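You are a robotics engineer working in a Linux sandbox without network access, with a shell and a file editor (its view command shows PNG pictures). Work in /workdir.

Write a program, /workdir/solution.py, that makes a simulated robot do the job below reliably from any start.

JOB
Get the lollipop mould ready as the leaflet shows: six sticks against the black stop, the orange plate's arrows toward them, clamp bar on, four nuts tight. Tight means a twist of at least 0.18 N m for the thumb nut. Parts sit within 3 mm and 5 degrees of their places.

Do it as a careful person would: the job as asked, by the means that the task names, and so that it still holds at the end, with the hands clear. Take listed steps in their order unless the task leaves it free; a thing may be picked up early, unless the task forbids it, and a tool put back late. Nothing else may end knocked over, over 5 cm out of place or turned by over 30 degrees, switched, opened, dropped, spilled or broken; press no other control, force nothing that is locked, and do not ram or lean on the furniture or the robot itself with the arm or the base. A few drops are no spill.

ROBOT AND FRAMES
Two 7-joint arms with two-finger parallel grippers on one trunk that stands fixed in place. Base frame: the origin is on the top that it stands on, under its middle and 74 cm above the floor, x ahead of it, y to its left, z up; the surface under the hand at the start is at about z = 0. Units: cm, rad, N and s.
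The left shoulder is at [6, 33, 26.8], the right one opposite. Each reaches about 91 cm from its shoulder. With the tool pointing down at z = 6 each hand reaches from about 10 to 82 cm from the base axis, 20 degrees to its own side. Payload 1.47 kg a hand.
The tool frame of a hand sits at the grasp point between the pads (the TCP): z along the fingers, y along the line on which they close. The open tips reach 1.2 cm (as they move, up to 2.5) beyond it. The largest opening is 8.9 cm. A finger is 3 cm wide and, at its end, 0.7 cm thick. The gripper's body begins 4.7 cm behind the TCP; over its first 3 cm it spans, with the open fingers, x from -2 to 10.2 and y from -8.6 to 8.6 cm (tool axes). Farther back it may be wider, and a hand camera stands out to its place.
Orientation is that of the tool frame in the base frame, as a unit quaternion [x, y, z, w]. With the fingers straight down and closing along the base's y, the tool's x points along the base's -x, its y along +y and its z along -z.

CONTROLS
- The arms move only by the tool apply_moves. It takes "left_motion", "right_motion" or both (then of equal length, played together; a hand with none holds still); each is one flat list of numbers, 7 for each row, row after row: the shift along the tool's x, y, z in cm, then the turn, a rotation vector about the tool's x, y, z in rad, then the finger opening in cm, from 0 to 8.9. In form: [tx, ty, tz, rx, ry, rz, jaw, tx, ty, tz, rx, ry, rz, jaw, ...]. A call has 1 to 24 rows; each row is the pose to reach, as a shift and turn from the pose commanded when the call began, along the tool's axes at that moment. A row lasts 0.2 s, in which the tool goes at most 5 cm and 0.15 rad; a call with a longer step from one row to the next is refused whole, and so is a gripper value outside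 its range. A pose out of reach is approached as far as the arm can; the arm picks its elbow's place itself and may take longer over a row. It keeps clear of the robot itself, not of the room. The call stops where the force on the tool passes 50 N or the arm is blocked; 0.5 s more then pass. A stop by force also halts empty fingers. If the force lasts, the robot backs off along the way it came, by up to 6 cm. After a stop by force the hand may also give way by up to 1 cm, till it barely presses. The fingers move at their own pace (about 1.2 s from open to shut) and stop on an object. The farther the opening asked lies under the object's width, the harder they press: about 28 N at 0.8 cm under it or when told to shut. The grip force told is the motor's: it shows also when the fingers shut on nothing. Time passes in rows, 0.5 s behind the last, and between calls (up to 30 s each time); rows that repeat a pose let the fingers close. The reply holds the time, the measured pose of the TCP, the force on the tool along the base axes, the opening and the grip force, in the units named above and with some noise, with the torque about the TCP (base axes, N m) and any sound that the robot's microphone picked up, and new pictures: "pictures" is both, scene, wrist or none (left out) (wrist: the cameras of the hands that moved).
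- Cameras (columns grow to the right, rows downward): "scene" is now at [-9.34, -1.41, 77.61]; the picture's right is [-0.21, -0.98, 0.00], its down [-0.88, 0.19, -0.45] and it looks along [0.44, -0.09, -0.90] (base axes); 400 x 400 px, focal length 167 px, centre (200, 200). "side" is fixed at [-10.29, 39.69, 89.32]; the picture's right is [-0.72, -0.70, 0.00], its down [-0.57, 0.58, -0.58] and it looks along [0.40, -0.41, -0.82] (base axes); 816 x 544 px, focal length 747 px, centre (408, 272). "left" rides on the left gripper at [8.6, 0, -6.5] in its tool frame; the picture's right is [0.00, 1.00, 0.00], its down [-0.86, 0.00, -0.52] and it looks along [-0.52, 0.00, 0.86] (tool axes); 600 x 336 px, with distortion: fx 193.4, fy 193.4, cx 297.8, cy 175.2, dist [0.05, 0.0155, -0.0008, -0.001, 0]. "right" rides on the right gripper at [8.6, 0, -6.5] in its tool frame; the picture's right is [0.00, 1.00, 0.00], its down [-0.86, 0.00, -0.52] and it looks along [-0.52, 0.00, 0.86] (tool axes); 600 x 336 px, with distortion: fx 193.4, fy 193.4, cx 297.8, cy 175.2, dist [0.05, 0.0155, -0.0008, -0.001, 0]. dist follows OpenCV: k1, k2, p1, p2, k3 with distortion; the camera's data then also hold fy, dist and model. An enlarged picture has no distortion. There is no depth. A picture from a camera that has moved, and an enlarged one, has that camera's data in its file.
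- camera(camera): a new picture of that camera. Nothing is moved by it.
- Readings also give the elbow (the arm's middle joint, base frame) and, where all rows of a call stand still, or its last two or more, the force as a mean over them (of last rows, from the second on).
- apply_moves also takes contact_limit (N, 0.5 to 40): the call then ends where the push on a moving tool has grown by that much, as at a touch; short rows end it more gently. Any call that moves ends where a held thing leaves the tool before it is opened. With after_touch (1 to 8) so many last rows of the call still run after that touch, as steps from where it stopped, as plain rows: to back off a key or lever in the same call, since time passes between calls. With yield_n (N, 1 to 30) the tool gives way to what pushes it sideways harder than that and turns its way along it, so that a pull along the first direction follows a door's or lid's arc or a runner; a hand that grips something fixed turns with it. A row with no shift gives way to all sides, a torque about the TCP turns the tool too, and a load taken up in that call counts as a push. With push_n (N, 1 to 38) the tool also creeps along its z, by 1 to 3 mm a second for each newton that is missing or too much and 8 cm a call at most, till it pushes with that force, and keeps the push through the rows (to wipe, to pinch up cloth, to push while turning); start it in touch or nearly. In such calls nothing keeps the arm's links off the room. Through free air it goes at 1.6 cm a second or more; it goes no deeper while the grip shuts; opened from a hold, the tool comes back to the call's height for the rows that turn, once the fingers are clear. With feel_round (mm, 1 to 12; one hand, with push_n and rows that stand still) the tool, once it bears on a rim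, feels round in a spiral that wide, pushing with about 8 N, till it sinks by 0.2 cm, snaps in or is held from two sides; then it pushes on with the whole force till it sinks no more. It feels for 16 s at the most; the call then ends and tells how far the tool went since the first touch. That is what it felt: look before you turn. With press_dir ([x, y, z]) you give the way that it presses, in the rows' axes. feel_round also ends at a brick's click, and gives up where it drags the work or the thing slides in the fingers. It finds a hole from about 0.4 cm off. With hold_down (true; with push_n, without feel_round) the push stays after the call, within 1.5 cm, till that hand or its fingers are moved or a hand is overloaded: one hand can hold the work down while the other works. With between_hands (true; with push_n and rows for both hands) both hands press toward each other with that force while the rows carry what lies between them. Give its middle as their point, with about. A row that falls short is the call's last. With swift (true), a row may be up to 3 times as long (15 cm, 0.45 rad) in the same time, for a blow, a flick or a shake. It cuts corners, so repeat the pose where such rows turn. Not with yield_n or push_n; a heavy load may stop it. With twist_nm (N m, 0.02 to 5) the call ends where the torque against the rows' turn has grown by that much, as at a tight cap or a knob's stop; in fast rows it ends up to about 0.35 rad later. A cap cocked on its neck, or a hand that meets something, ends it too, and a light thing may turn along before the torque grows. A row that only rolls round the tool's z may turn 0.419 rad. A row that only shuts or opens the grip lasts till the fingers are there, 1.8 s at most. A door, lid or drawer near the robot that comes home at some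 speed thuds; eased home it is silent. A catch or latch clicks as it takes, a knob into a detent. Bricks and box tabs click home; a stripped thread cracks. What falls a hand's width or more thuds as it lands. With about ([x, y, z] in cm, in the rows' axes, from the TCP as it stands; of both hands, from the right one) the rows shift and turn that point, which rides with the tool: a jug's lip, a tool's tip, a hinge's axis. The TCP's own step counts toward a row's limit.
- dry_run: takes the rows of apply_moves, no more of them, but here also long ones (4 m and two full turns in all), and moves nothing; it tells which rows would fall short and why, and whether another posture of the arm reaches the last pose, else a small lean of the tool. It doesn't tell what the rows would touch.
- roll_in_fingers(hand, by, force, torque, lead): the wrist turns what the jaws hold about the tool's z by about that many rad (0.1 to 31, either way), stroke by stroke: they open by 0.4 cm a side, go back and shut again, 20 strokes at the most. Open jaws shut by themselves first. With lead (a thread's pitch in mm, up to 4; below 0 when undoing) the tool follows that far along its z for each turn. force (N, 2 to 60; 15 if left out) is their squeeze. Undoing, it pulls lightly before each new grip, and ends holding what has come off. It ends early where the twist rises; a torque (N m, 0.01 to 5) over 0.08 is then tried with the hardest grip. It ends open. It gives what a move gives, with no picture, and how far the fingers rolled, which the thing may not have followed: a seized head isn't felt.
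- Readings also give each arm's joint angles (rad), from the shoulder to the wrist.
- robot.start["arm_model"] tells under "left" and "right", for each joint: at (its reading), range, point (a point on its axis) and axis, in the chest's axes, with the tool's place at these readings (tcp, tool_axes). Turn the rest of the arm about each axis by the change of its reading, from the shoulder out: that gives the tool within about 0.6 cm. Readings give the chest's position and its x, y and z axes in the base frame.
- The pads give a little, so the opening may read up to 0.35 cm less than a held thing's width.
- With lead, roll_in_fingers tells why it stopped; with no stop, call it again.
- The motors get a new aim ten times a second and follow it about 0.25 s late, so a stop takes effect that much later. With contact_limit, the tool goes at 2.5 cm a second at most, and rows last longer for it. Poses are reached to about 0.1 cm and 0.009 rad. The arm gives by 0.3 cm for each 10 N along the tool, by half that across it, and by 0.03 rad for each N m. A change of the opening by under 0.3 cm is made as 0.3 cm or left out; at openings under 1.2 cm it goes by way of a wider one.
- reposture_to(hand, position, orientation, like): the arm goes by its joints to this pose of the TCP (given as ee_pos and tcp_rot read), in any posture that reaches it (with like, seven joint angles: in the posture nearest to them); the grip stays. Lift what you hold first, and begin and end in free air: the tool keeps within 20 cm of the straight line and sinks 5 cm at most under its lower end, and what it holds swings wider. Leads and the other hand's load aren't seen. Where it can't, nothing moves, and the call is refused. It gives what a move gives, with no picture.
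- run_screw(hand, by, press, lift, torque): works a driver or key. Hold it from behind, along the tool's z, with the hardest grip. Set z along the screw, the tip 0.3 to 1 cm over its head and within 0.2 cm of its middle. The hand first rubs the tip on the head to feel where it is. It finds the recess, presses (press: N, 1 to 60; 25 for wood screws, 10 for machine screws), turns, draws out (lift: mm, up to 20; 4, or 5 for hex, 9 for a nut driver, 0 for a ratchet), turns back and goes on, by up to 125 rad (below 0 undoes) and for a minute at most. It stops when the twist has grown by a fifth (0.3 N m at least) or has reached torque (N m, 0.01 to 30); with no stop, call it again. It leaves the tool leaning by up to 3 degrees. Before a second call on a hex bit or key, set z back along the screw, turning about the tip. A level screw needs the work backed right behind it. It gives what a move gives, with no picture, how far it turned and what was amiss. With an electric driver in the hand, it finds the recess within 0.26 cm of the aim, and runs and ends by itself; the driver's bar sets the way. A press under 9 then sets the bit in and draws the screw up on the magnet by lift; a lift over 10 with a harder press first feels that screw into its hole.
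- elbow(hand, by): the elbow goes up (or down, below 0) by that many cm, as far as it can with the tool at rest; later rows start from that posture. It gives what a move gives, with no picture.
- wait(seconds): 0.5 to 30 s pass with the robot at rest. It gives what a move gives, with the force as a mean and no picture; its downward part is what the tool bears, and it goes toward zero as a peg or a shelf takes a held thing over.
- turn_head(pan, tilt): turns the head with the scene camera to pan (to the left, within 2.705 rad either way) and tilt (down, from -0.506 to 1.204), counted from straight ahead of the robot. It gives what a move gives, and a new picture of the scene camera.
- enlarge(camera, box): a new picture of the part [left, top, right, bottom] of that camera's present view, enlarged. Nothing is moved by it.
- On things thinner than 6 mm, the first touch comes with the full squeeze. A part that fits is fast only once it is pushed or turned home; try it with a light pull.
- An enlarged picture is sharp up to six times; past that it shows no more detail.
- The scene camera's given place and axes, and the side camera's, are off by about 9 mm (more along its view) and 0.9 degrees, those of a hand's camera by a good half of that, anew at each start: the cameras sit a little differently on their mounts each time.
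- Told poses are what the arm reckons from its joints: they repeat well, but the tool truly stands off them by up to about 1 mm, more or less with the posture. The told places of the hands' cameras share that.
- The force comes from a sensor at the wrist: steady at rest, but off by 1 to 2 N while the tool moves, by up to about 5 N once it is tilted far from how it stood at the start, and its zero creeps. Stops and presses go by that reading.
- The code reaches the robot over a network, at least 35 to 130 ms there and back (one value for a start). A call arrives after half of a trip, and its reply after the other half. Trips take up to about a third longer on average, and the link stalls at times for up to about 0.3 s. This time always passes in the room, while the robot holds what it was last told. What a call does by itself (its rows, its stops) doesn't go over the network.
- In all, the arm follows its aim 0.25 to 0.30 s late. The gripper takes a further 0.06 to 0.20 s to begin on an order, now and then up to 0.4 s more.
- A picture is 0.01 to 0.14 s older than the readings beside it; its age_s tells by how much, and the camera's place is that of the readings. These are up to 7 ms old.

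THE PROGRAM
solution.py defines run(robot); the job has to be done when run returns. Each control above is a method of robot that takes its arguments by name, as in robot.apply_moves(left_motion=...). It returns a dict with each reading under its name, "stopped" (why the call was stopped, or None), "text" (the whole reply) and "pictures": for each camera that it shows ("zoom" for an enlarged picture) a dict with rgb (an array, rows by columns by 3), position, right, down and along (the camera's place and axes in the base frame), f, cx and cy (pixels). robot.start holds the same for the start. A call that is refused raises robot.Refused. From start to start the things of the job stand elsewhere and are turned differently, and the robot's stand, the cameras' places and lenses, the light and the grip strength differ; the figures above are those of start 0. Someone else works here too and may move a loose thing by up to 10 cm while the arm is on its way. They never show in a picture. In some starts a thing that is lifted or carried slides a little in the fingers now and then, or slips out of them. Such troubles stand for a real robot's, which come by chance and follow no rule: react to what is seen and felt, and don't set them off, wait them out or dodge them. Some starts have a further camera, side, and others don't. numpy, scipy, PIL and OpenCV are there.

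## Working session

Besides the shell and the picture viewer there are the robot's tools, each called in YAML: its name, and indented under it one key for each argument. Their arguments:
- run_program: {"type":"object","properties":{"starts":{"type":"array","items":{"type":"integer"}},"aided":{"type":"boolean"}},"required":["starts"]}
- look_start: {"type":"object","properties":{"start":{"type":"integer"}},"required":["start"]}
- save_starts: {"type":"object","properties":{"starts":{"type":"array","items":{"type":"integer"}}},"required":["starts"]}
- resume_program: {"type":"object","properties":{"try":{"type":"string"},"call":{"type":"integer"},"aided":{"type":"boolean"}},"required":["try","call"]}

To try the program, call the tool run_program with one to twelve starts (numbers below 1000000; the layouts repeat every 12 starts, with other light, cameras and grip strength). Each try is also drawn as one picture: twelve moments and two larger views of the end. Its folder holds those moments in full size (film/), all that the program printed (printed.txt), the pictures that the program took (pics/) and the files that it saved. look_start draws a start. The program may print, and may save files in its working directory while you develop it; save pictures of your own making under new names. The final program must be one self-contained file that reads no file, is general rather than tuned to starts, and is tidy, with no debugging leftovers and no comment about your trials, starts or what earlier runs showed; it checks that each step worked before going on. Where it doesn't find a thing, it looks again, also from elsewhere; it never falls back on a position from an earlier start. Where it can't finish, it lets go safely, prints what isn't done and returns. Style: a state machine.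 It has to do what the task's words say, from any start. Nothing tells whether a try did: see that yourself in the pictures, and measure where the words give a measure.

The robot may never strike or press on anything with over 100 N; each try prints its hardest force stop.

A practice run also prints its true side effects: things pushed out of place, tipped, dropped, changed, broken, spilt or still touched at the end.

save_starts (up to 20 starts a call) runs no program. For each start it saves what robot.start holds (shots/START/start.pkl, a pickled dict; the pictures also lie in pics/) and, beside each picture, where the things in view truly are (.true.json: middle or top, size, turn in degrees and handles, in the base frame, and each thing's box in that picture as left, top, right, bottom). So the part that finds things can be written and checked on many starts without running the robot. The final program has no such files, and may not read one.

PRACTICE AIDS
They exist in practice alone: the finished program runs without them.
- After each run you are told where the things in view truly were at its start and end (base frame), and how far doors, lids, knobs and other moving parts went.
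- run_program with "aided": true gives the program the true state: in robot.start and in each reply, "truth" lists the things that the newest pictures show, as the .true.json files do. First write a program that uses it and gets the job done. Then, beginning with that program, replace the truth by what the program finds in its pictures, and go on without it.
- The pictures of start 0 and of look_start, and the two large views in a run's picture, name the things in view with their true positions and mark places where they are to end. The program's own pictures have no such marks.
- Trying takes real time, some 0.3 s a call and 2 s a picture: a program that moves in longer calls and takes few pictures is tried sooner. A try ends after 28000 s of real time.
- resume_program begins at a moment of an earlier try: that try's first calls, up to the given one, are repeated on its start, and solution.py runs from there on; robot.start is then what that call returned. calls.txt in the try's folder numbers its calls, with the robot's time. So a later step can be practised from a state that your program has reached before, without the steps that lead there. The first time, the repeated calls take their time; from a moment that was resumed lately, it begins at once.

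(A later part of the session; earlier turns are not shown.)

run_program:
  starts: [60,61,62,63,64,65,66,67,68,69,70,82]
  aided: true

```text
start 60: the program ran to its end; ended at 1012 s after 672 calls; force stops 0; side effects: none; picture: runs/024_start60/film.png
truly, at the start (base frame, cm): lollipop mould base middle [18.7, -8.5, 2.0], turned -91.0 degrees; lollipop stick middle [32.4, 24.1, 1.9], turned -80.0 degrees; lollipop stick middle [33.0, 20.5, 1.9], turned -80.0 degrees; lollipop stick middle [33.7, 17.0, 1.9], turned -80.0 degrees; lollipop stick middle [34.3, 13.5, 1.9], turned -80.0 degrees; lollipop stick middle [34.9, 9.9, 1.9], turned -80.0 degrees; lollipop stick middle [35.6, 6.4, 1.9], turned -80.0 degrees; mould top plate middle [31.6, -43.6, 1.9], turned -114.0 degrees; clamp bar middle [24.3, -40.3, 1.8], turned -114.0 degrees; thumb nut middle [30.4, 30.5, 0.8], turned -100.0 degrees; thumb nut middle [16.9, 14.9, 0.8], turned -102.0 degrees; thumb nut middle [19.2, 9.8, 0.8], turned -81.0 degrees; thumb nut middle [35.3, -2.0, 0.8], turned -116.0 degrees; mould leaflet middle [52.0, -7.2, 13.3], turned -90.0 degrees; stick rest middle [34.0, 15.2, 1.1], turned -80.0 degrees; cocoa butter tub middle [63.5, 23.5, 4.8], turned -90.0 degrees
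truly, at the end (base frame, cm): lollipop mould base middle [19.1, -8.3, 2.0], turned -88.0 degrees; lollipop stick middle [18.3, -18.3, 2.0], turned -88.0 degrees; lollipop stick middle [18.2, -14.3, 2.0], turned -89.0 degrees; lollipop stick middle [18.1, -10.3, 2.0], turned -88.0 degrees; lollipop stick middle [18.0, -6.3, 2.0], turned -88.0 degrees; lollipop stick middle [17.8, 1.7, 2.0], turned -88.0 degrees; lollipop stick middle [17.9, -2.3, 2.0], turned -88.0 degrees; mould top plate middle [22.9, -8.1, 2.5], turned -88.0 degrees; clamp bar middle [15.1, -8.5, 2.6], turned -88.0 degrees; thumb nut middle [23.2, -21.3, 3.7], turned -167.0 degrees; thumb nut middle [14.7, 4.7, 3.7], turned -176.0 degrees; thumb nut middle [15.4, -21.5, 3.7], turned -90.0 degrees; thumb nut middle [22.5, 4.9, 3.7], turned -154.0 degrees; milk powder tub middle [63.5, -62.0, 4.8], turned -90.0 degrees; plate rest middle [27.9, -42.0, 0.7], turned -114.0 degrees; blue plug middle [25.7, 88.5, 0.6], turned -90.0 degrees
The mould is ready.
sim 1012s real 1425s

start 61: the program ran to its end; ended at 1021 s after 709 calls; force stops 0; side effects: none; picture: runs/024_start61/film.png
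truly, at the start (base frame, cm): lollipop mould base middle [18.7, -3.6, 2.0], turned -100.0 degrees; lollipop stick middle [34.6, 24.9, 1.9], turned -89.0 degrees; lollipop stick middle [34.7, 21.3, 1.9], turned -89.0 degrees; lollipop stick middle [34.7, 17.7, 1.9], turned -89.0 degrees; lollipop stick middle [34.8, 14.1, 1.9], turned -89.0 degrees; lollipop stick middle [34.8, 10.5, 1.9], turned -89.0 degrees; lollipop stick middle [34.9, 6.9, 1.9], turned -89.0 degrees; mould top plate middle [29.8, -41.0, 1.9], turned -108.0 degrees; clamp bar middle [22.2, -38.5, 1.8], turned -108.0 degrees; thumb nut middle [14.8, 25.9, 0.8], turned -57.0 degrees; thumb nut middle [29.8, 30.9, 0.8], turned -88.0 degrees; thumb nut middle [25.6, 24.6, 0.8], turned -109.0 degrees; thumb nut middle [23.6, 16.7, 0.8], turned -103.0 degrees; mould leaflet middle [60.7, -4.7, 13.3], turned -85.0 degrees; sprinkles tub middle [63.5, 47.0, 4.8], turned -90.0 degrees; stick rest middle [34.8, 15.9, 1.1], turned -89.0 degrees
truly, at the end (base frame, cm): lollipop mould base middle [18.7, -3.6, 2.0], turned -100.0 degrees; lollipop stick middle [19.4, 6.5, 2.0], turned -100.0 degrees; lollipop stick middle [18.7, 2.5, 2.0], turned -100.0 degrees; lollipop stick middle [18.0, -1.4, 2.0], turned -100.0 degrees; lollipop stick middle [17.3, -5.3, 2.0], turned -100.0 degrees; lollipop stick middle [16.6, -9.3, 2.0], turned -100.0 degrees; lollipop stick middle [15.9, -13.3, 2.0], turned -100.0 degrees; mould top plate middle [22.4, -4.3, 2.5], turned -101.0 degrees; clamp bar middle [14.6, -2.9, 2.6], turned 80.0 degrees; thumb nut middle [17.0, 10.0, 3.7], turned -175.0 degrees; thumb nut middle [12.3, -15.7, 3.7], turned -174.0 degrees; thumb nut middle [20.0, -17.1, 3.7], turned 172.0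 degrees; thumb nut middle [24.7, 8.6, 3.7], turned -127.0 degrees; milk powder tub middle [63.5, -57.0, 4.8], turned -90.0 degrees; plate rest middle [26.0, -39.7, 0.7], turned -108.0 degrees; sprinkles tub middle [63.5, 47.0, 4.8], turned -90.0 degrees
clamp bar: the right hand was stopped on its way
The mould is ready.
sim 1021s real 1575s

start 62: the program ran to its end; ended at 1515 s after 1117 calls; force stops 0; side effects: none; picture: runs/024_start62/film.png
truly, at the start (base frame, cm): lollipop mould base middle [20.2, -4.6, 2.0], turned -99.0 degrees; lollipop stick middle [33.5, 34.6, 1.9], turned -66.0 degrees; lollipop stick middle [35.0, 31.3, 1.9], turned -66.0 degrees; lollipop stick middle [36.4, 27.9, 1.9], turned -66.0 degrees; lollipop stick middle [37.8, 24.6, 1.9], turned -66.0 degrees; lollipop stick middle [39.3, 21.3, 1.9], turned -66.0 degrees; lollipop stick middle [40.7, 18.0, 1.9], turned -66.0 degrees; mould top plate middle [26.8, -40.6, 1.9], turned -96.0 degrees; clamp bar middle [18.8, -39.8, 1.8], turned -96.0 degrees; thumb nut middle [22.5, 35.5, 0.8], turned -94.0 degrees; thumb nut middle [25.0, 26.0, 0.8], turned -106.0 degrees; thumb nut middle [15.7, 15.8, 0.8], turned -50.0 degrees; thumb nut middle [26.0, 17.5, 0.8], turned -89.0 degrees; sprinkles tub middle [63.5, 47.0, 4.8], turned -90.0 degrees; mould leaflet middle [60.3, -3.2, 13.3], turned -95.0 degrees; stick rest middle [37.1, 26.2, 1.1], turned -66.0 degrees
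truly, at the end (base frame, cm): lollipop mould base middle [19.9, -4.6, 2.0], turned -99.0 degrees; lollipop stick middle [19.8, 1.4, 2.0], turned -99.0 degrees; lollipop stick middle [20.4, 5.4, 2.0], turned -99.0 degrees; lollipop stick middle [17.3, -14.3, 2.0], turned -99.0 degrees; lollipop stick middle [17.9, -10.4, 2.0], turned -99.0 degrees; lollipop stick middle [19.1, -2.5, 2.0], turned -99.0 degrees; lollipop stick middle [18.5, -6.4, 2.0], turned -99.0 degrees; mould top plate middle [23.6, -5.2, 2.5], turned -99.0 degrees; clamp bar middle [15.9, -4.1, 2.6], turned 81.0 degrees; thumb nut middle [21.5, -18.1, 3.7], turned 156.0 degrees; thumb nut middle [13.8, -16.9, 3.7], turned 175.0 degrees; thumb nut middle [17.9, 9.0, 3.7], turned -135.0 degrees; thumb nut middle [25.6, 7.7, 3.7], turned -116.0 degrees; milk powder tub middle [63.5, -57.0, 4.8], turned -90.0 degrees; plate rest middle [22.8, -40.2, 0.7], turned -96.0 degrees; sprinkles tub middle [63.5, 47.0, 4.8], turned -90.0 degrees
stick 1: the left hand was stopped on its way
nut 4: no such part is in sight
nut 4: no such part is in sight
nut 4: no such part is in sight
The mould is ready.
sim 1515s real 1935s

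start 63: the program ran to its end; ended at 1061 s after 704 calls; force stops 0; side effects: none; picture: runs/024_start63/film.png
truly, at the start (base frame, cm): lollipop mould base middle [14.6, -11.2, 2.0], turned -92.0 degrees; lollipop stick middle [33.9, 24.5, 1.9], turned -98.0 degrees; lollipop stick middle [33.4, 21.0, 1.9], turned -98.0 degrees; lollipop stick middle [32.8, 17.4, 1.9], turned -98.0 degrees; lollipop stick middle [32.3, 13.8, 1.9], turned -98.0 degrees; lollipop stick middle [31.8, 10.3, 1.9], turned -98.0 degrees; lollipop stick middle [31.3, 6.7, 1.9], turned -98.0 degrees; mould top plate middle [31.3, -45.2, 1.9], turned -82.0 degrees; clamp bar middle [23.3, -46.3, 1.8], turned -82.0 degrees; thumb nut middle [22.8, 28.1, 0.8], turned -113.0 degrees; thumb nut middle [6.0, 11.8, 0.8], turned -51.0 degrees; thumb nut middle [14.7, 9.2, 0.8], turned -101.0 degrees; thumb nut middle [21.6, 9.3, 0.8], turned -98.0 degrees; mould leaflet middle [50.2, -9.6, 13.3], turned -90.0 degrees; sprinkles tub middle [58.5, 42.0, 4.8], turned -90.0 degrees; cocoa butter tub middle [58.5, 23.5, 4.8], turned -90.0 degrees
truly, at the end (base frame, cm): lollipop mould base middle [17.4, -8.8, 2.0], turned -78.0 degrees; lollipop stick middle [16.7, -11.1, 2.0], turned -78.0 degrees; lollipop stick middle [18.3, -18.9, 2.0], turned -78.0 degrees; lollipop stick middle [17.5, -14.9, 2.0], turned -78.0 degrees; lollipop stick middle [15.9, -7.1, 2.0], turned -78.0 degrees; lollipop stick middle [15.1, -3.2, 2.0], turned -78.0 degrees; lollipop stick middle [14.3, 0.7, 2.0], turned -78.0 degrees; mould top plate middle [21.0, -8.1, 2.5], turned -78.0 degrees; clamp bar middle [13.3, -9.6, 2.6], turned 102.0 degrees; thumb nut middle [23.6, -20.9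, 3.7], turned 126.0 degrees; thumb nut middle [10.7, 3.2, 3.7], turned -71.0 degrees; thumb nut middle [16.0, -22.5, 3.7], turned -146.0 degrees; thumb nut middle [18.3, 4.7, 3.7], turned -130.0 degrees; milk powder tub middle [58.5, -62.0, 4.8], turned -90.0 degrees; plate rest middle [27.3, -45.7, 0.7], turned -82.0 degrees; icing sugar tub middle [58.5, -43.5, 4.8], turned -90.0 degrees
The mould is ready.
sim 1061s real 1453s

start 64: the program ran to its end; ended at 1324 s after 954 calls; force stops 0; side effects: none; picture: runs/024_start64/film.png
truly, at the start (base frame, cm): lollipop mould base middle [19.2, -13.4, 2.0], turned -92.0 degrees; lollipop stick middle [33.6, 25.3, 1.9], turned -79.0 degrees; lollipop stick middle [34.3, 21.8, 1.9], turned -79.0 degrees; lollipop stick middle [35.0, 18.2, 1.9], turned -79.0 degrees; lollipop stick middle [35.7, 14.7, 1.9], turned -79.0 degrees; lollipop stick middle [36.3, 11.2, 1.9], turned -79.0 degrees; lollipop stick middle [37.0, 7.6, 1.9], turned -79.0 degrees; mould top plate middle [30.7, -51.8, 1.9], turned -102.0 degrees; clamp bar middle [22.9, -50.2, 1.8], turned -102.0 degrees; thumb nut middle [17.9, 25.0, 0.8], turned -103.0 degrees; thumb nut middle [14.8, 12.9, 0.8], turned -93.0 degrees; thumb nut middle [20.2, 14.3, 0.8], turned -62.0 degrees; thumb nut middle [36.0, -6.7, 0.8], turned -59.0 degrees; mould leaflet middle [55.5, -14.9, 13.3], turned -88.0 degrees; stick rest middle [35.3, 16.4, 1.1], turned -79.0 degrees; cocoa butter tub middle [63.5, 18.5, 4.8], turned -90.0 degrees
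truly, at the end (base frame, cm): lollipop mould base middle [20.9, -12.6, 2.0], turned -81.0 degrees; lollipop stick middle [21.4, -22.6, 2.0], turned -80.0 degrees; lollipop stick middle [20.8, -18.7, 2.0], turned -80.0 degrees; lollipop stick middle [18.9, -6.9, 2.0], turned -81.0 degrees; lollipop stick middle [19.5, -10.8, 2.0], turned -81.0 degrees; lollipop stick middle [18.2, -2.9, 2.0], turned -81.0 degrees; lollipop stick middle [20.1, -14.8, 2.0], turned -81.0 degrees; mould top plate middle [24.6, -12.0, 2.5], turned -81.0 degrees; clamp bar middle [16.9, -13.2, 2.6], turned 99.0 degrees; thumb nut middle [26.7, -24.9, 3.7], turned -146.0 degrees; thumb nut middle [19.0, -26.2, 3.7], turned -124.0 degrees; thumb nut middle [14.7, -0.3, 3.7], turned -84.0 degrees; thumb nut middle [22.4, 0.9, 3.7], turned -89.0 degrees; plate rest middle [26.8, -51.0, 0.7], turned -102.0 degrees; milk powder tub middle [63.5, -67.0, 4.8], turned -90.0 degrees; icing sugar tub middle [63.5, -48.5, 4.8], turned -90.0 degrees
stick 3: it slipped out of the fingers
stick 4: the left hand was stopped on its way
stick 6: the fingers met something on the way down
stick 6: the fingers met something on the way down
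stick 6: the fingers met something on the way down
stick 6: it does not sit right
nut 2: it is not where it was seen
The mould is ready.
sim 1324s real 1736s

start 65: the program ran to its end; ended at 987 s after 673 calls; force stops 0; side effects: none; picture: runs/024_start65/film.png
truly, at the start (base frame, cm): lollipop mould base middle [15.8, -3.9, 2.0], turned -84.0 degrees; lollipop stick middle [32.7, 27.2, 1.9], turned -95.0 degrees; lollipop stick middle [32.3, 23.6, 1.9], turned -95.0 degrees; lollipop stick middle [32.0, 20.0, 1.9], turned -95.0 degrees; lollipop stick middle [31.7, 16.5, 1.9], turned -95.0 degrees; lollipop stick middle [31.4, 12.9, 1.9], turned -95.0 degrees; lollipop stick middle [31.1, 9.3, 1.9], turned -95.0 degrees; mould top plate middle [30.1, -38.1, 1.9], turned -79.0 degrees; clamp bar middle [22.3, -39.6, 1.8], turned -79.0 degrees; thumb nut middle [29.3, 34.0, 0.8], turned -98.0 degrees; thumb nut middle [6.6, 14.8, 0.8], turned -87.0 degrees; thumb nut middle [12.5, 15.6, 0.8], turned -117.0 degrees; thumb nut middle [21.8, 18.6, 0.8], turned -94.0 degrees; mould leaflet middle [51.9, -6.1, 13.3], turned -87.0 degrees; sprinkles tub middle [58.5, 47.0, 4.8], turned -90.0 degrees; stick rest middle [31.9, 18.2, 1.1], turned -95.0 degrees
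truly, at the end (base frame, cm): lollipop mould base middle [15.4, -3.8, 2.0], turned -86.0 degrees; lollipop stick middle [13.6, 6.2, 2.0], turned -86.0 degrees; lollipop stick middle [14.4, -5.9, 2.0], turned -86.0 degrees; lollipop stick middle [15.0, -13.9, 2.0], turned -86.0 degrees; lollipop stick middle [14.7, -9.8, 2.0], turned -86.0 degrees; lollipop stick middle [14.1, -1.8, 2.0], turned -86.0 degrees; lollipop stick middle [13.9, 2.1, 2.0], turned -86.0 degrees; mould top plate middle [19.1, -3.5, 2.5], turned -86.0 degrees; clamp bar middle [11.3, -4.1, 2.6], turned 94.0 degrees; thumb nut middle [18.2, 9.5, 3.7], turned 150.0 degrees; thumb nut middle [12.1, -17.1, 3.7], turned -108.0 degrees; thumb nut middle [12.5, 15.6, 0.8], turned -117.0 degrees; thumb nut middle [21.6, 18.7, 0.8], turned -91.0 degrees; milk powder tub middle [58.5, -57.0, 4.8], turned -90.0 degrees; sprinkles tub middle [58.5, 47.0, 4.8], turned -90.0 degrees; plate rest middle [26.2, -38.9, 0.7], turned -79.0 degrees
nut 2: it does not sit right
nut 2: it does not sit right
nut 2: it does not come up with the fingers
nut 2: it came to rest 8 mm too high
nut 2: it came to rest 8 mm too high
nut 2: it came to rest 8 mm too high
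nut 2: it came to rest 8 mm too high
Not done: nut 2, nut 3, nut 4
sim 987s real 1408s

start 66: the program ran to its end; ended at 948 s after 642 calls; force stops 0; side effects: none; picture: runs/024_start66/film.png
truly, at the start (base frame, cm): lollipop mould base middle [26.2, -8.7, 2.0], turned -85.0 degrees; lollipop stick middle [33.5, 28.1, 1.9], turned -90.0 degrees; lollipop stick middle [33.5, 24.5, 1.9], turned -90.0 degrees; lollipop stick middle [33.5, 20.9, 1.9], turned -90.0 degrees; lollipop stick middle [33.5, 17.3, 1.9], turned -90.0 degrees; lollipop stick middle [33.5, 13.7, 1.9], turned -90.0 degrees; lollipop stick middle [33.5, 10.1, 1.9], turned -90.0 degrees; mould top plate middle [27.4, -41.4, 1.9], turned -85.0 degrees; clamp bar middle [19.4, -42.1, 1.8], turned -85.0 degrees; thumb nut middle [13.0, 24.0, 0.8], turned -103.0 degrees; thumb nut middle [14.6, 17.3, 0.8], turned -93.0 degrees; thumb nut middle [14.6, 11.6, 0.8], turned -82.0 degrees; thumb nut middle [25.2, 12.9, 0.8], turned -116.0 degrees; mould leaflet middle [55.1, -9.4, 13.3], turned -74.0 degrees; sprinkles tub middle [63.5, 42.0, 4.8], turned -90.0 degrees; stick rest middle [33.5, 19.0, 1.1], turned -90.0 degrees
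truly, at the end (base frame, cm): lollipop mould base middle [26.1, -8.7, 2.0], turned -85.0 degrees; lollipop stick middle [24.2, 1.2, 2.0], turned -85.0 degrees; lollipop stick middle [25.9, -18.8, 2.0], turned -85.0 degrees; lollipop stick middle [25.6, -14.8, 2.0], turned -85.0 degrees; lollipop stick middle [25.2, -10.8, 2.0], turned -85.0 degrees; lollipop stick middle [24.9, -6.8, 2.0], turned -85.0 degrees; lollipop stick middle [24.5, -2.8, 2.0], turned -85.0 degrees; mould top plate middle [29.8, -8.4, 2.5], turned -85.0 degrees; clamp bar middle [22.1, -9.0, 2.6], turned -85.0 degrees; thumb nut middle [20.9, 4.0, 3.7], turned -156.0 degrees; thumb nut middle [31.0, -21.4, 3.7], turned -159.0 degrees; thumb nut middle [23.2, -22.1, 3.7], turned -89.0 degrees; thumb nut middle [28.7, 4.7, 3.7], turned -132.0 degrees; milk powder tub middle [63.5, -62.0, 4.8], turned -90.0 degrees; blue plug middle [25.7, 88.5, 0.6], turned -90.0 degrees; plate rest middle [23.4, -41.8, 0.7], turned -85.0 degrees
The mould is ready.
sim 948s real 1281s

start 67: the program ran to its end; ended at 1099 s after 757 calls; force stops 0; side effects: none; picture: runs/024_start67/film.png
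truly, at the start (base frame, cm): lollipop mould base middle [25.3, -9.9, 2.0], turned -83.0 degrees; lollipop stick middle [37.6, 29.6, 1.9], turned -82.0 degrees; lollipop stick middle [38.1, 26.1, 1.9], turned -82.0 degrees; lollipop stick middle [38.6, 22.5, 1.9], turned -82.0 degrees; lollipop stick middle [39.1, 18.9, 1.9], turned -82.0 degrees; lollipop stick middle [39.6, 15.4, 1.9], turned -82.0 degrees; lollipop stick middle [40.2, 11.8, 1.9], turned -82.0 degrees; mould top plate middle [28.8, -45.7, 1.9], turned -66.0 degrees; clamp bar middle [21.5, -49.0, 1.8], turned -66.0 degrees; thumb nut middle [21.1, 32.1, 0.8], turned -63.0 degrees; thumb nut middle [23.3, 23.8, 0.8], turned -66.0 degrees; thumb nut middle [20.3, 14.7, 0.8], turned -99.0 degrees; thumb nut middle [22.0, 9.7, 0.8], turned -69.0 degrees; mould leaflet middle [61.9, -10.2, 13.3], turned -93.0 degrees; sprinkles tub middle [68.5, 42.0, 4.8], turned -90.0 degrees; stick rest middle [38.9, 20.7, 1.1], turned -82.0 degrees
truly, at the end (base frame, cm): lollipop mould base middle [25.5, -9.9, 2.0], turned -84.0 degrees; lollipop stick middle [23.3, -0.1, 2.0], turned -84.0 degrees; lollipop stick middle [23.8, -4.0, 2.0], turned -83.0 degrees; lollipop stick middle [24.2, -8.0, 2.0], turned -84.0 degrees; lollipop stick middle [24.7, -11.9, 2.0], turned -84.0 degrees; lollipop stick middle [25.1, -15.9, 2.0], turned -84.0 degrees; lollipop stick middle [25.6, -19.9, 2.0], turned -83.0 degrees; mould top plate middle [29.3, -9.5, 2.5], turned -84.0 degrees; clamp bar middle [21.5, -10.4, 2.6], turned 96.0 degrees; thumb nut middle [30.7, -22.5, 3.7], turned -122.0 degrees; thumb nut middle [20.0, 2.7, 3.7], turned -101.0 degrees; thumb nut middle [22.9, -23.4, 3.7], turned -115.0 degrees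; thumb nut middle [27.7, 3.6, 3.7], turned -86.0 degrees; plate rest middle [25.2, -47.4, 0.7], turned -66.0 degrees; blue plug middle [30.6, 88.5, 0.6], turned -90.0 degrees; milk powder tub middle [68.5, -62.0, 4.8], turned -90.0 degrees
clamp bar: it slipped out of the fingers
clamp bar: row 1 steps farther than a row can; nothing moved
clamp bar: row 1 steps farther than a row can; nothing moved
The mould is ready.
sim 1099s real 1575s

start 68: the program ran to its end; ended at 938 s after 645 calls; force stops 0; side effects: none; picture: runs/024_start68/film.png
truly, at the start (base frame, cm): lollipop mould base middle [25.6, -6.0, 2.0], turned -100.0 degrees; lollipop stick middle [32.8, 32.1, 1.9], turned -85.0 degrees; lollipop stick middle [33.1, 28.5, 1.9], turned -85.0 degrees; lollipop stick middle [33.4, 24.9, 1.9], turned -85.0 degrees; lollipop stick middle [33.8, 21.3, 1.9], turned -85.0 degrees; lollipop stick middle [34.1, 17.7, 1.9], turned -85.0 degrees; lollipop stick middle [34.4, 14.1, 1.9], turned -85.0 degrees; mould top plate middle [34.1, -41.4, 1.9], turned -103.0 degrees; clamp bar middle [26.3, -39.5, 1.8], turned -103.0 degrees; thumb nut middle [12.7, 24.6, 0.8], turned -109.0 degrees; thumb nut middle [21.2, 29.1, 0.8], turned -104.0 degrees; thumb nut middle [12.7, 13.5, 0.8], turned -100.0 degrees; thumb nut middle [24.7, 15.7, 0.8], turned -99.0 degrees; mould leaflet middle [52.1, -2.5, 13.3], turned -92.0 degrees; sprinkles tub middle [63.5, 47.0, 4.8], turned -90.0 degrees; stick rest middle [33.6, 23.0, 1.1], turned -85.0 degrees
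truly, at the end (base frame, cm): lollipop mould base middle [25.5, -6.0, 2.0], turned -100.0 degrees; lollipop stick middle [25.4, 0.0, 2.0], turned -100.0 degrees; lollipop stick middle [26.1, 4.0, 2.0], turned -100.0 degrees; lollipop stick middle [22.6, -15.7, 2.0], turned -100.0 degrees; lollipop stick middle [23.3, -11.8, 2.0], turned -100.0 degrees; lollipop stick middle [24.0, -7.8, 2.0], turned -100.0 degrees; lollipop stick middle [24.7, -3.9, 2.0], turned -100.0 degrees; mould top plate middle [29.2, -6.6, 2.5], turned -100.0 degrees; clamp bar middle [21.4, -5.3, 2.6], turned -100.0 degrees; thumb nut middle [23.7, 7.6, 3.7], turned -89.0 degrees; thumb nut middle [26.8, -19.6, 3.7], turned -152.0 degrees; thumb nut middle [19.1, -18.2, 3.7], turned -139.0 degrees; thumb nut middle [31.4, 6.2, 3.7], turned -148.0 degrees; milk powder tub middle [63.5, -57.0, 4.8], turned -90.0 degrees; plate rest middle [30.2, -40.5, 0.7], turned -103.0 degrees; sprinkles tub middle [63.5, 47.0, 4.8], turned -90.0 degrees
The mould is ready.
sim 938s real 1284s

start 69: the program ran to its end; ended at 982 s after 624 calls; force stops 0; side effects: none; picture: runs/024_start69/film.png
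truly, at the start (base frame, cm): lollipop mould base middle [23.3, -8.5, 2.0], turned -82.0 degrees; lollipop stick middle [38.3, 22.6, 1.9], turned -62.0 degrees; lollipop stick middle [40.0, 19.5, 1.9], turned -62.0 degrees; lollipop stick middle [41.7, 16.3, 1.9], turned -62.0 degrees; lollipop stick middle [43.4, 13.1, 1.9], turned -62.0 degrees; lollipop stick middle [45.0, 9.9, 1.9], turned -62.0 degrees; lollipop stick middle [46.7, 6.7, 1.9], turned -62.0 degrees; mould top plate middle [28.1, -45.3, 1.9], turned -66.0 degrees; clamp bar middle [20.8, -48.5, 1.8], turned -66.0 degrees; thumb nut middle [20.9, 28.6, 0.8], turned -85.0 degrees; thumb nut middle [24.5, 18.0, 0.8], turned -94.0 degrees; thumb nut middle [17.5, 16.0, 0.8], turned -62.0 degrees; thumb nut middle [24.8, 10.4, 0.8], turned -84.0 degrees; stick rest middle [42.5, 14.6, 1.1], turned -62.0 degrees; cocoa butter tub middle [68.5, 23.5, 4.8], turned -90.0 degrees; sprinkles tub middle [68.5, 42.0, 4.8], turned -90.0 degrees
truly, at the end (base frame, cm): lollipop mould base middle [23.2, -8.5, 2.0], turned -82.0 degrees; lollipop stick middle [23.5, -18.5, 2.0], turned -82.0 degrees; lollipop stick middle [22.9, -14.5, 2.0], turned -82.0 degrees; lollipop stick middle [22.4, -10.6, 2.0], turned -82.0 degrees; lollipop stick middle [21.9, -6.6, 2.0], turned -82.0 degrees; lollipop stick middle [21.4, -2.7, 2.0], turned -82.0 degrees; lollipop stick middle [20.9, 1.3, 2.0], turned -82.0 degrees; mould top plate middle [26.9, -7.9, 2.5], turned -82.0 degrees; clamp bar middle [19.1, -9.0, 2.6], turned -82.0 degrees; thumb nut middle [17.5, 4.0, 3.7], turned -135.0 degrees; thumb nut middle [20.9, -22.0, 3.7], turned -127.0 degrees; thumb nut middle [28.6, -21.0, 3.7], turned -125.0 degrees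; thumb nut middle [25.2, 5.0, 3.7], turned -113.0 degrees; plate rest middle [24.4, -46.9, 0.7], turned -66.0 degrees; milk powder tub middle [68.5, -62.0, 4.8], turned -90.0 degrees; blue lead middle [19.7, 95.0, 0.3]
The mould is ready.
sim 982s real 1280s

start 70: the program ran to its end; ended at 1205 s after 840 calls; force stops 0; side effects: none; picture: runs/024_start70/film.png
truly, at the start (base frame, cm): lollipop mould base middle [20.1, 14.8, 2.0], turned -96.0 degrees; lollipop stick middle [35.8, 55.6, 1.9], turned -94.0 degrees; lollipop stick middle [35.5, 52.1, 1.9], turned -94.0 degrees; lollipop stick middle [35.3, 48.5, 1.9], turned -94.0 degrees; lollipop stick middle [35.0, 44.9, 1.9], turned -94.0 degrees; lollipop stick middle [34.7, 41.3, 1.9], turned -94.0 degrees; lollipop stick middle [34.5, 37.7, 1.9], turned -94.0 degrees; mould top plate middle [22.1, -18.9, 1.9], turned -91.0 degrees; clamp bar middle [14.1, -18.9, 1.8], turned -91.0 degrees; thumb nut middle [19.0, 48.4, 0.8], turned -72.0 degrees; thumb nut middle [16.7, 35.5, 0.8], turned -68.0 degrees; thumb nut middle [18.9, 42.1, 0.8], turned -109.0 degrees; thumb nut middle [31.7, 25.3, 0.8], turned -88.0 degrees; mould leaflet middle [52.8, 18.1, 13.3], turned -92.0 degrees; stick rest middle [35.1, 46.6, 1.1], turned -94.0 degrees; cocoa butter tub middle [63.5, 48.5, 4.8], turned -90.0 degrees
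truly, at the end (base frame, cm): lollipop mould base middle [20.4, 12.5, 2.0], turned -109.0 degrees; lollipop stick middle [21.3, 18.5, 2.0], turned 71.0 degrees; lollipop stick middle [20.0, 14.7, 2.0], turned 71.0 degrees; lollipop stick middle [18.7, 10.9, 2.0], turned 70.0 degrees; lollipop stick middle [17.4, 7.1, 2.0], turned -109.0 degrees; lollipop stick middle [16.1, 3.4, 2.0], turned -109.0 degrees; lollipop stick middle [22.7, 22.2, 2.0], turned 71.0 degrees; mould top plate middle [23.9, 11.2, 2.5], turned -109.0 degrees; clamp bar middle [16.5, 13.9, 2.6], turned 71.0 degrees; thumb nut middle [19.5, -1.1, 3.7], turned 168.0 degrees; thumb nut middle [20.8, 26.2, 3.7], turned -102.0 degrees; thumb nut middle [12.2, 1.5, 3.7], turned 149.0 degrees; thumb nut middle [28.2, 23.6, 3.7], turned -134.0 degrees; stick rest middle [35.1, 46.6, 1.1], turned -94.0 degrees; sprinkles tub middle [63.5, 67.0, 4.8], turned -90.0 degrees; cocoa butter tub middle [63.5, 48.5, 4.8], turned -90.0 degrees
nut 4: it is not where it was seen
nut 4: the left hand cannot get down to it
nut 4: the left hand cannot get down to it
nut 4: the left hand cannot get down to it
The mould is ready.
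sim 1205s real 1679s

start 82: the program ran to its end; ended at 1029 s after 701 calls; force stops 0; side effects: none; picture: runs/024_start82/film.png
truly, at the start (base frame, cm): lollipop mould base middle [20.1, 14.7, 2.0], turned -96.0 degrees; lollipop stick middle [35.8, 55.6, 1.9], turned -94.0 degrees; lollipop stick middle [35.5, 52.0, 1.9], turned -94.0 degrees; lollipop stick middle [35.3, 48.4, 1.9], turned -94.0 degrees; lollipop stick middle [35.0, 44.9, 1.9], turned -94.0 degrees; lollipop stick middle [34.7, 41.3, 1.9], turned -94.0 degrees; lollipop stick middle [34.5, 37.7, 1.9], turned -94.0 degrees; mould top plate middle [22.0, -18.9, 1.9], turned -91.0 degrees; clamp bar middle [14.0, -18.9, 1.8], turned -91.0 degrees; thumb nut middle [19.0, 48.4, 0.8], turned -73.0 degrees; thumb nut middle [16.7, 35.5, 0.8], turned -68.0 degrees; thumb nut middle [18.9, 42.1, 0.8], turned -109.0 degrees; thumb nut middle [31.7, 25.3, 0.8], turned -88.0 degrees; mould leaflet middle [52.8, 18.1, 13.3], turned -92.0 degrees; icing sugar tub middle [63.5, -18.5, 4.8], turned -90.0 degrees
truly, at the end (base frame, cm): lollipop mould base middle [20.0, 13.0, 2.0], turned -106.0 degrees; lollipop stick middle [20.7, 19.1, 2.0], turned 74.0 degrees; lollipop stick middle [19.6, 15.3, 2.0], turned 74.0 degrees; lollipop stick middle [18.5, 11.3, 2.0], turned -106.0 degrees; lollipop stick middle [17.4, 7.5, 2.0], turned -106.0 degrees; lollipop stick middle [16.3, 3.7, 2.0], turned -106.0 degrees; lollipop stick middle [21.8, 22.9, 2.0], turned 73.0 degrees; mould top plate middle [23.6, 12.0, 2.5], turned -106.0 degrees; clamp bar middle [16.1, 14.2, 2.6], turned 74.0 degrees; thumb nut middle [12.5, 1.6, 3.7], turned 143.0 degrees; thumb nut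 middle [19.7, 26.8, 3.7], turned -95.0 degrees; thumb nut middle [20.0, -0.6, 3.7], turned 173.0 degrees; thumb nut middle [27.2, 24.6, 3.7], turned -113.0 degrees; stick rest middle [35.2, 47.0, 1.1], turned -94.0 degrees; sprinkles tub middle [63.5, 67.0, 4.8], turned -90.0 degrees; cocoa butter tub middle [63.5, 48.5, 4.8], turned -90.0 degrees
nut 4: the left hand cannot get down to it
The mould is ready.
sim 1029s real 1434s
```

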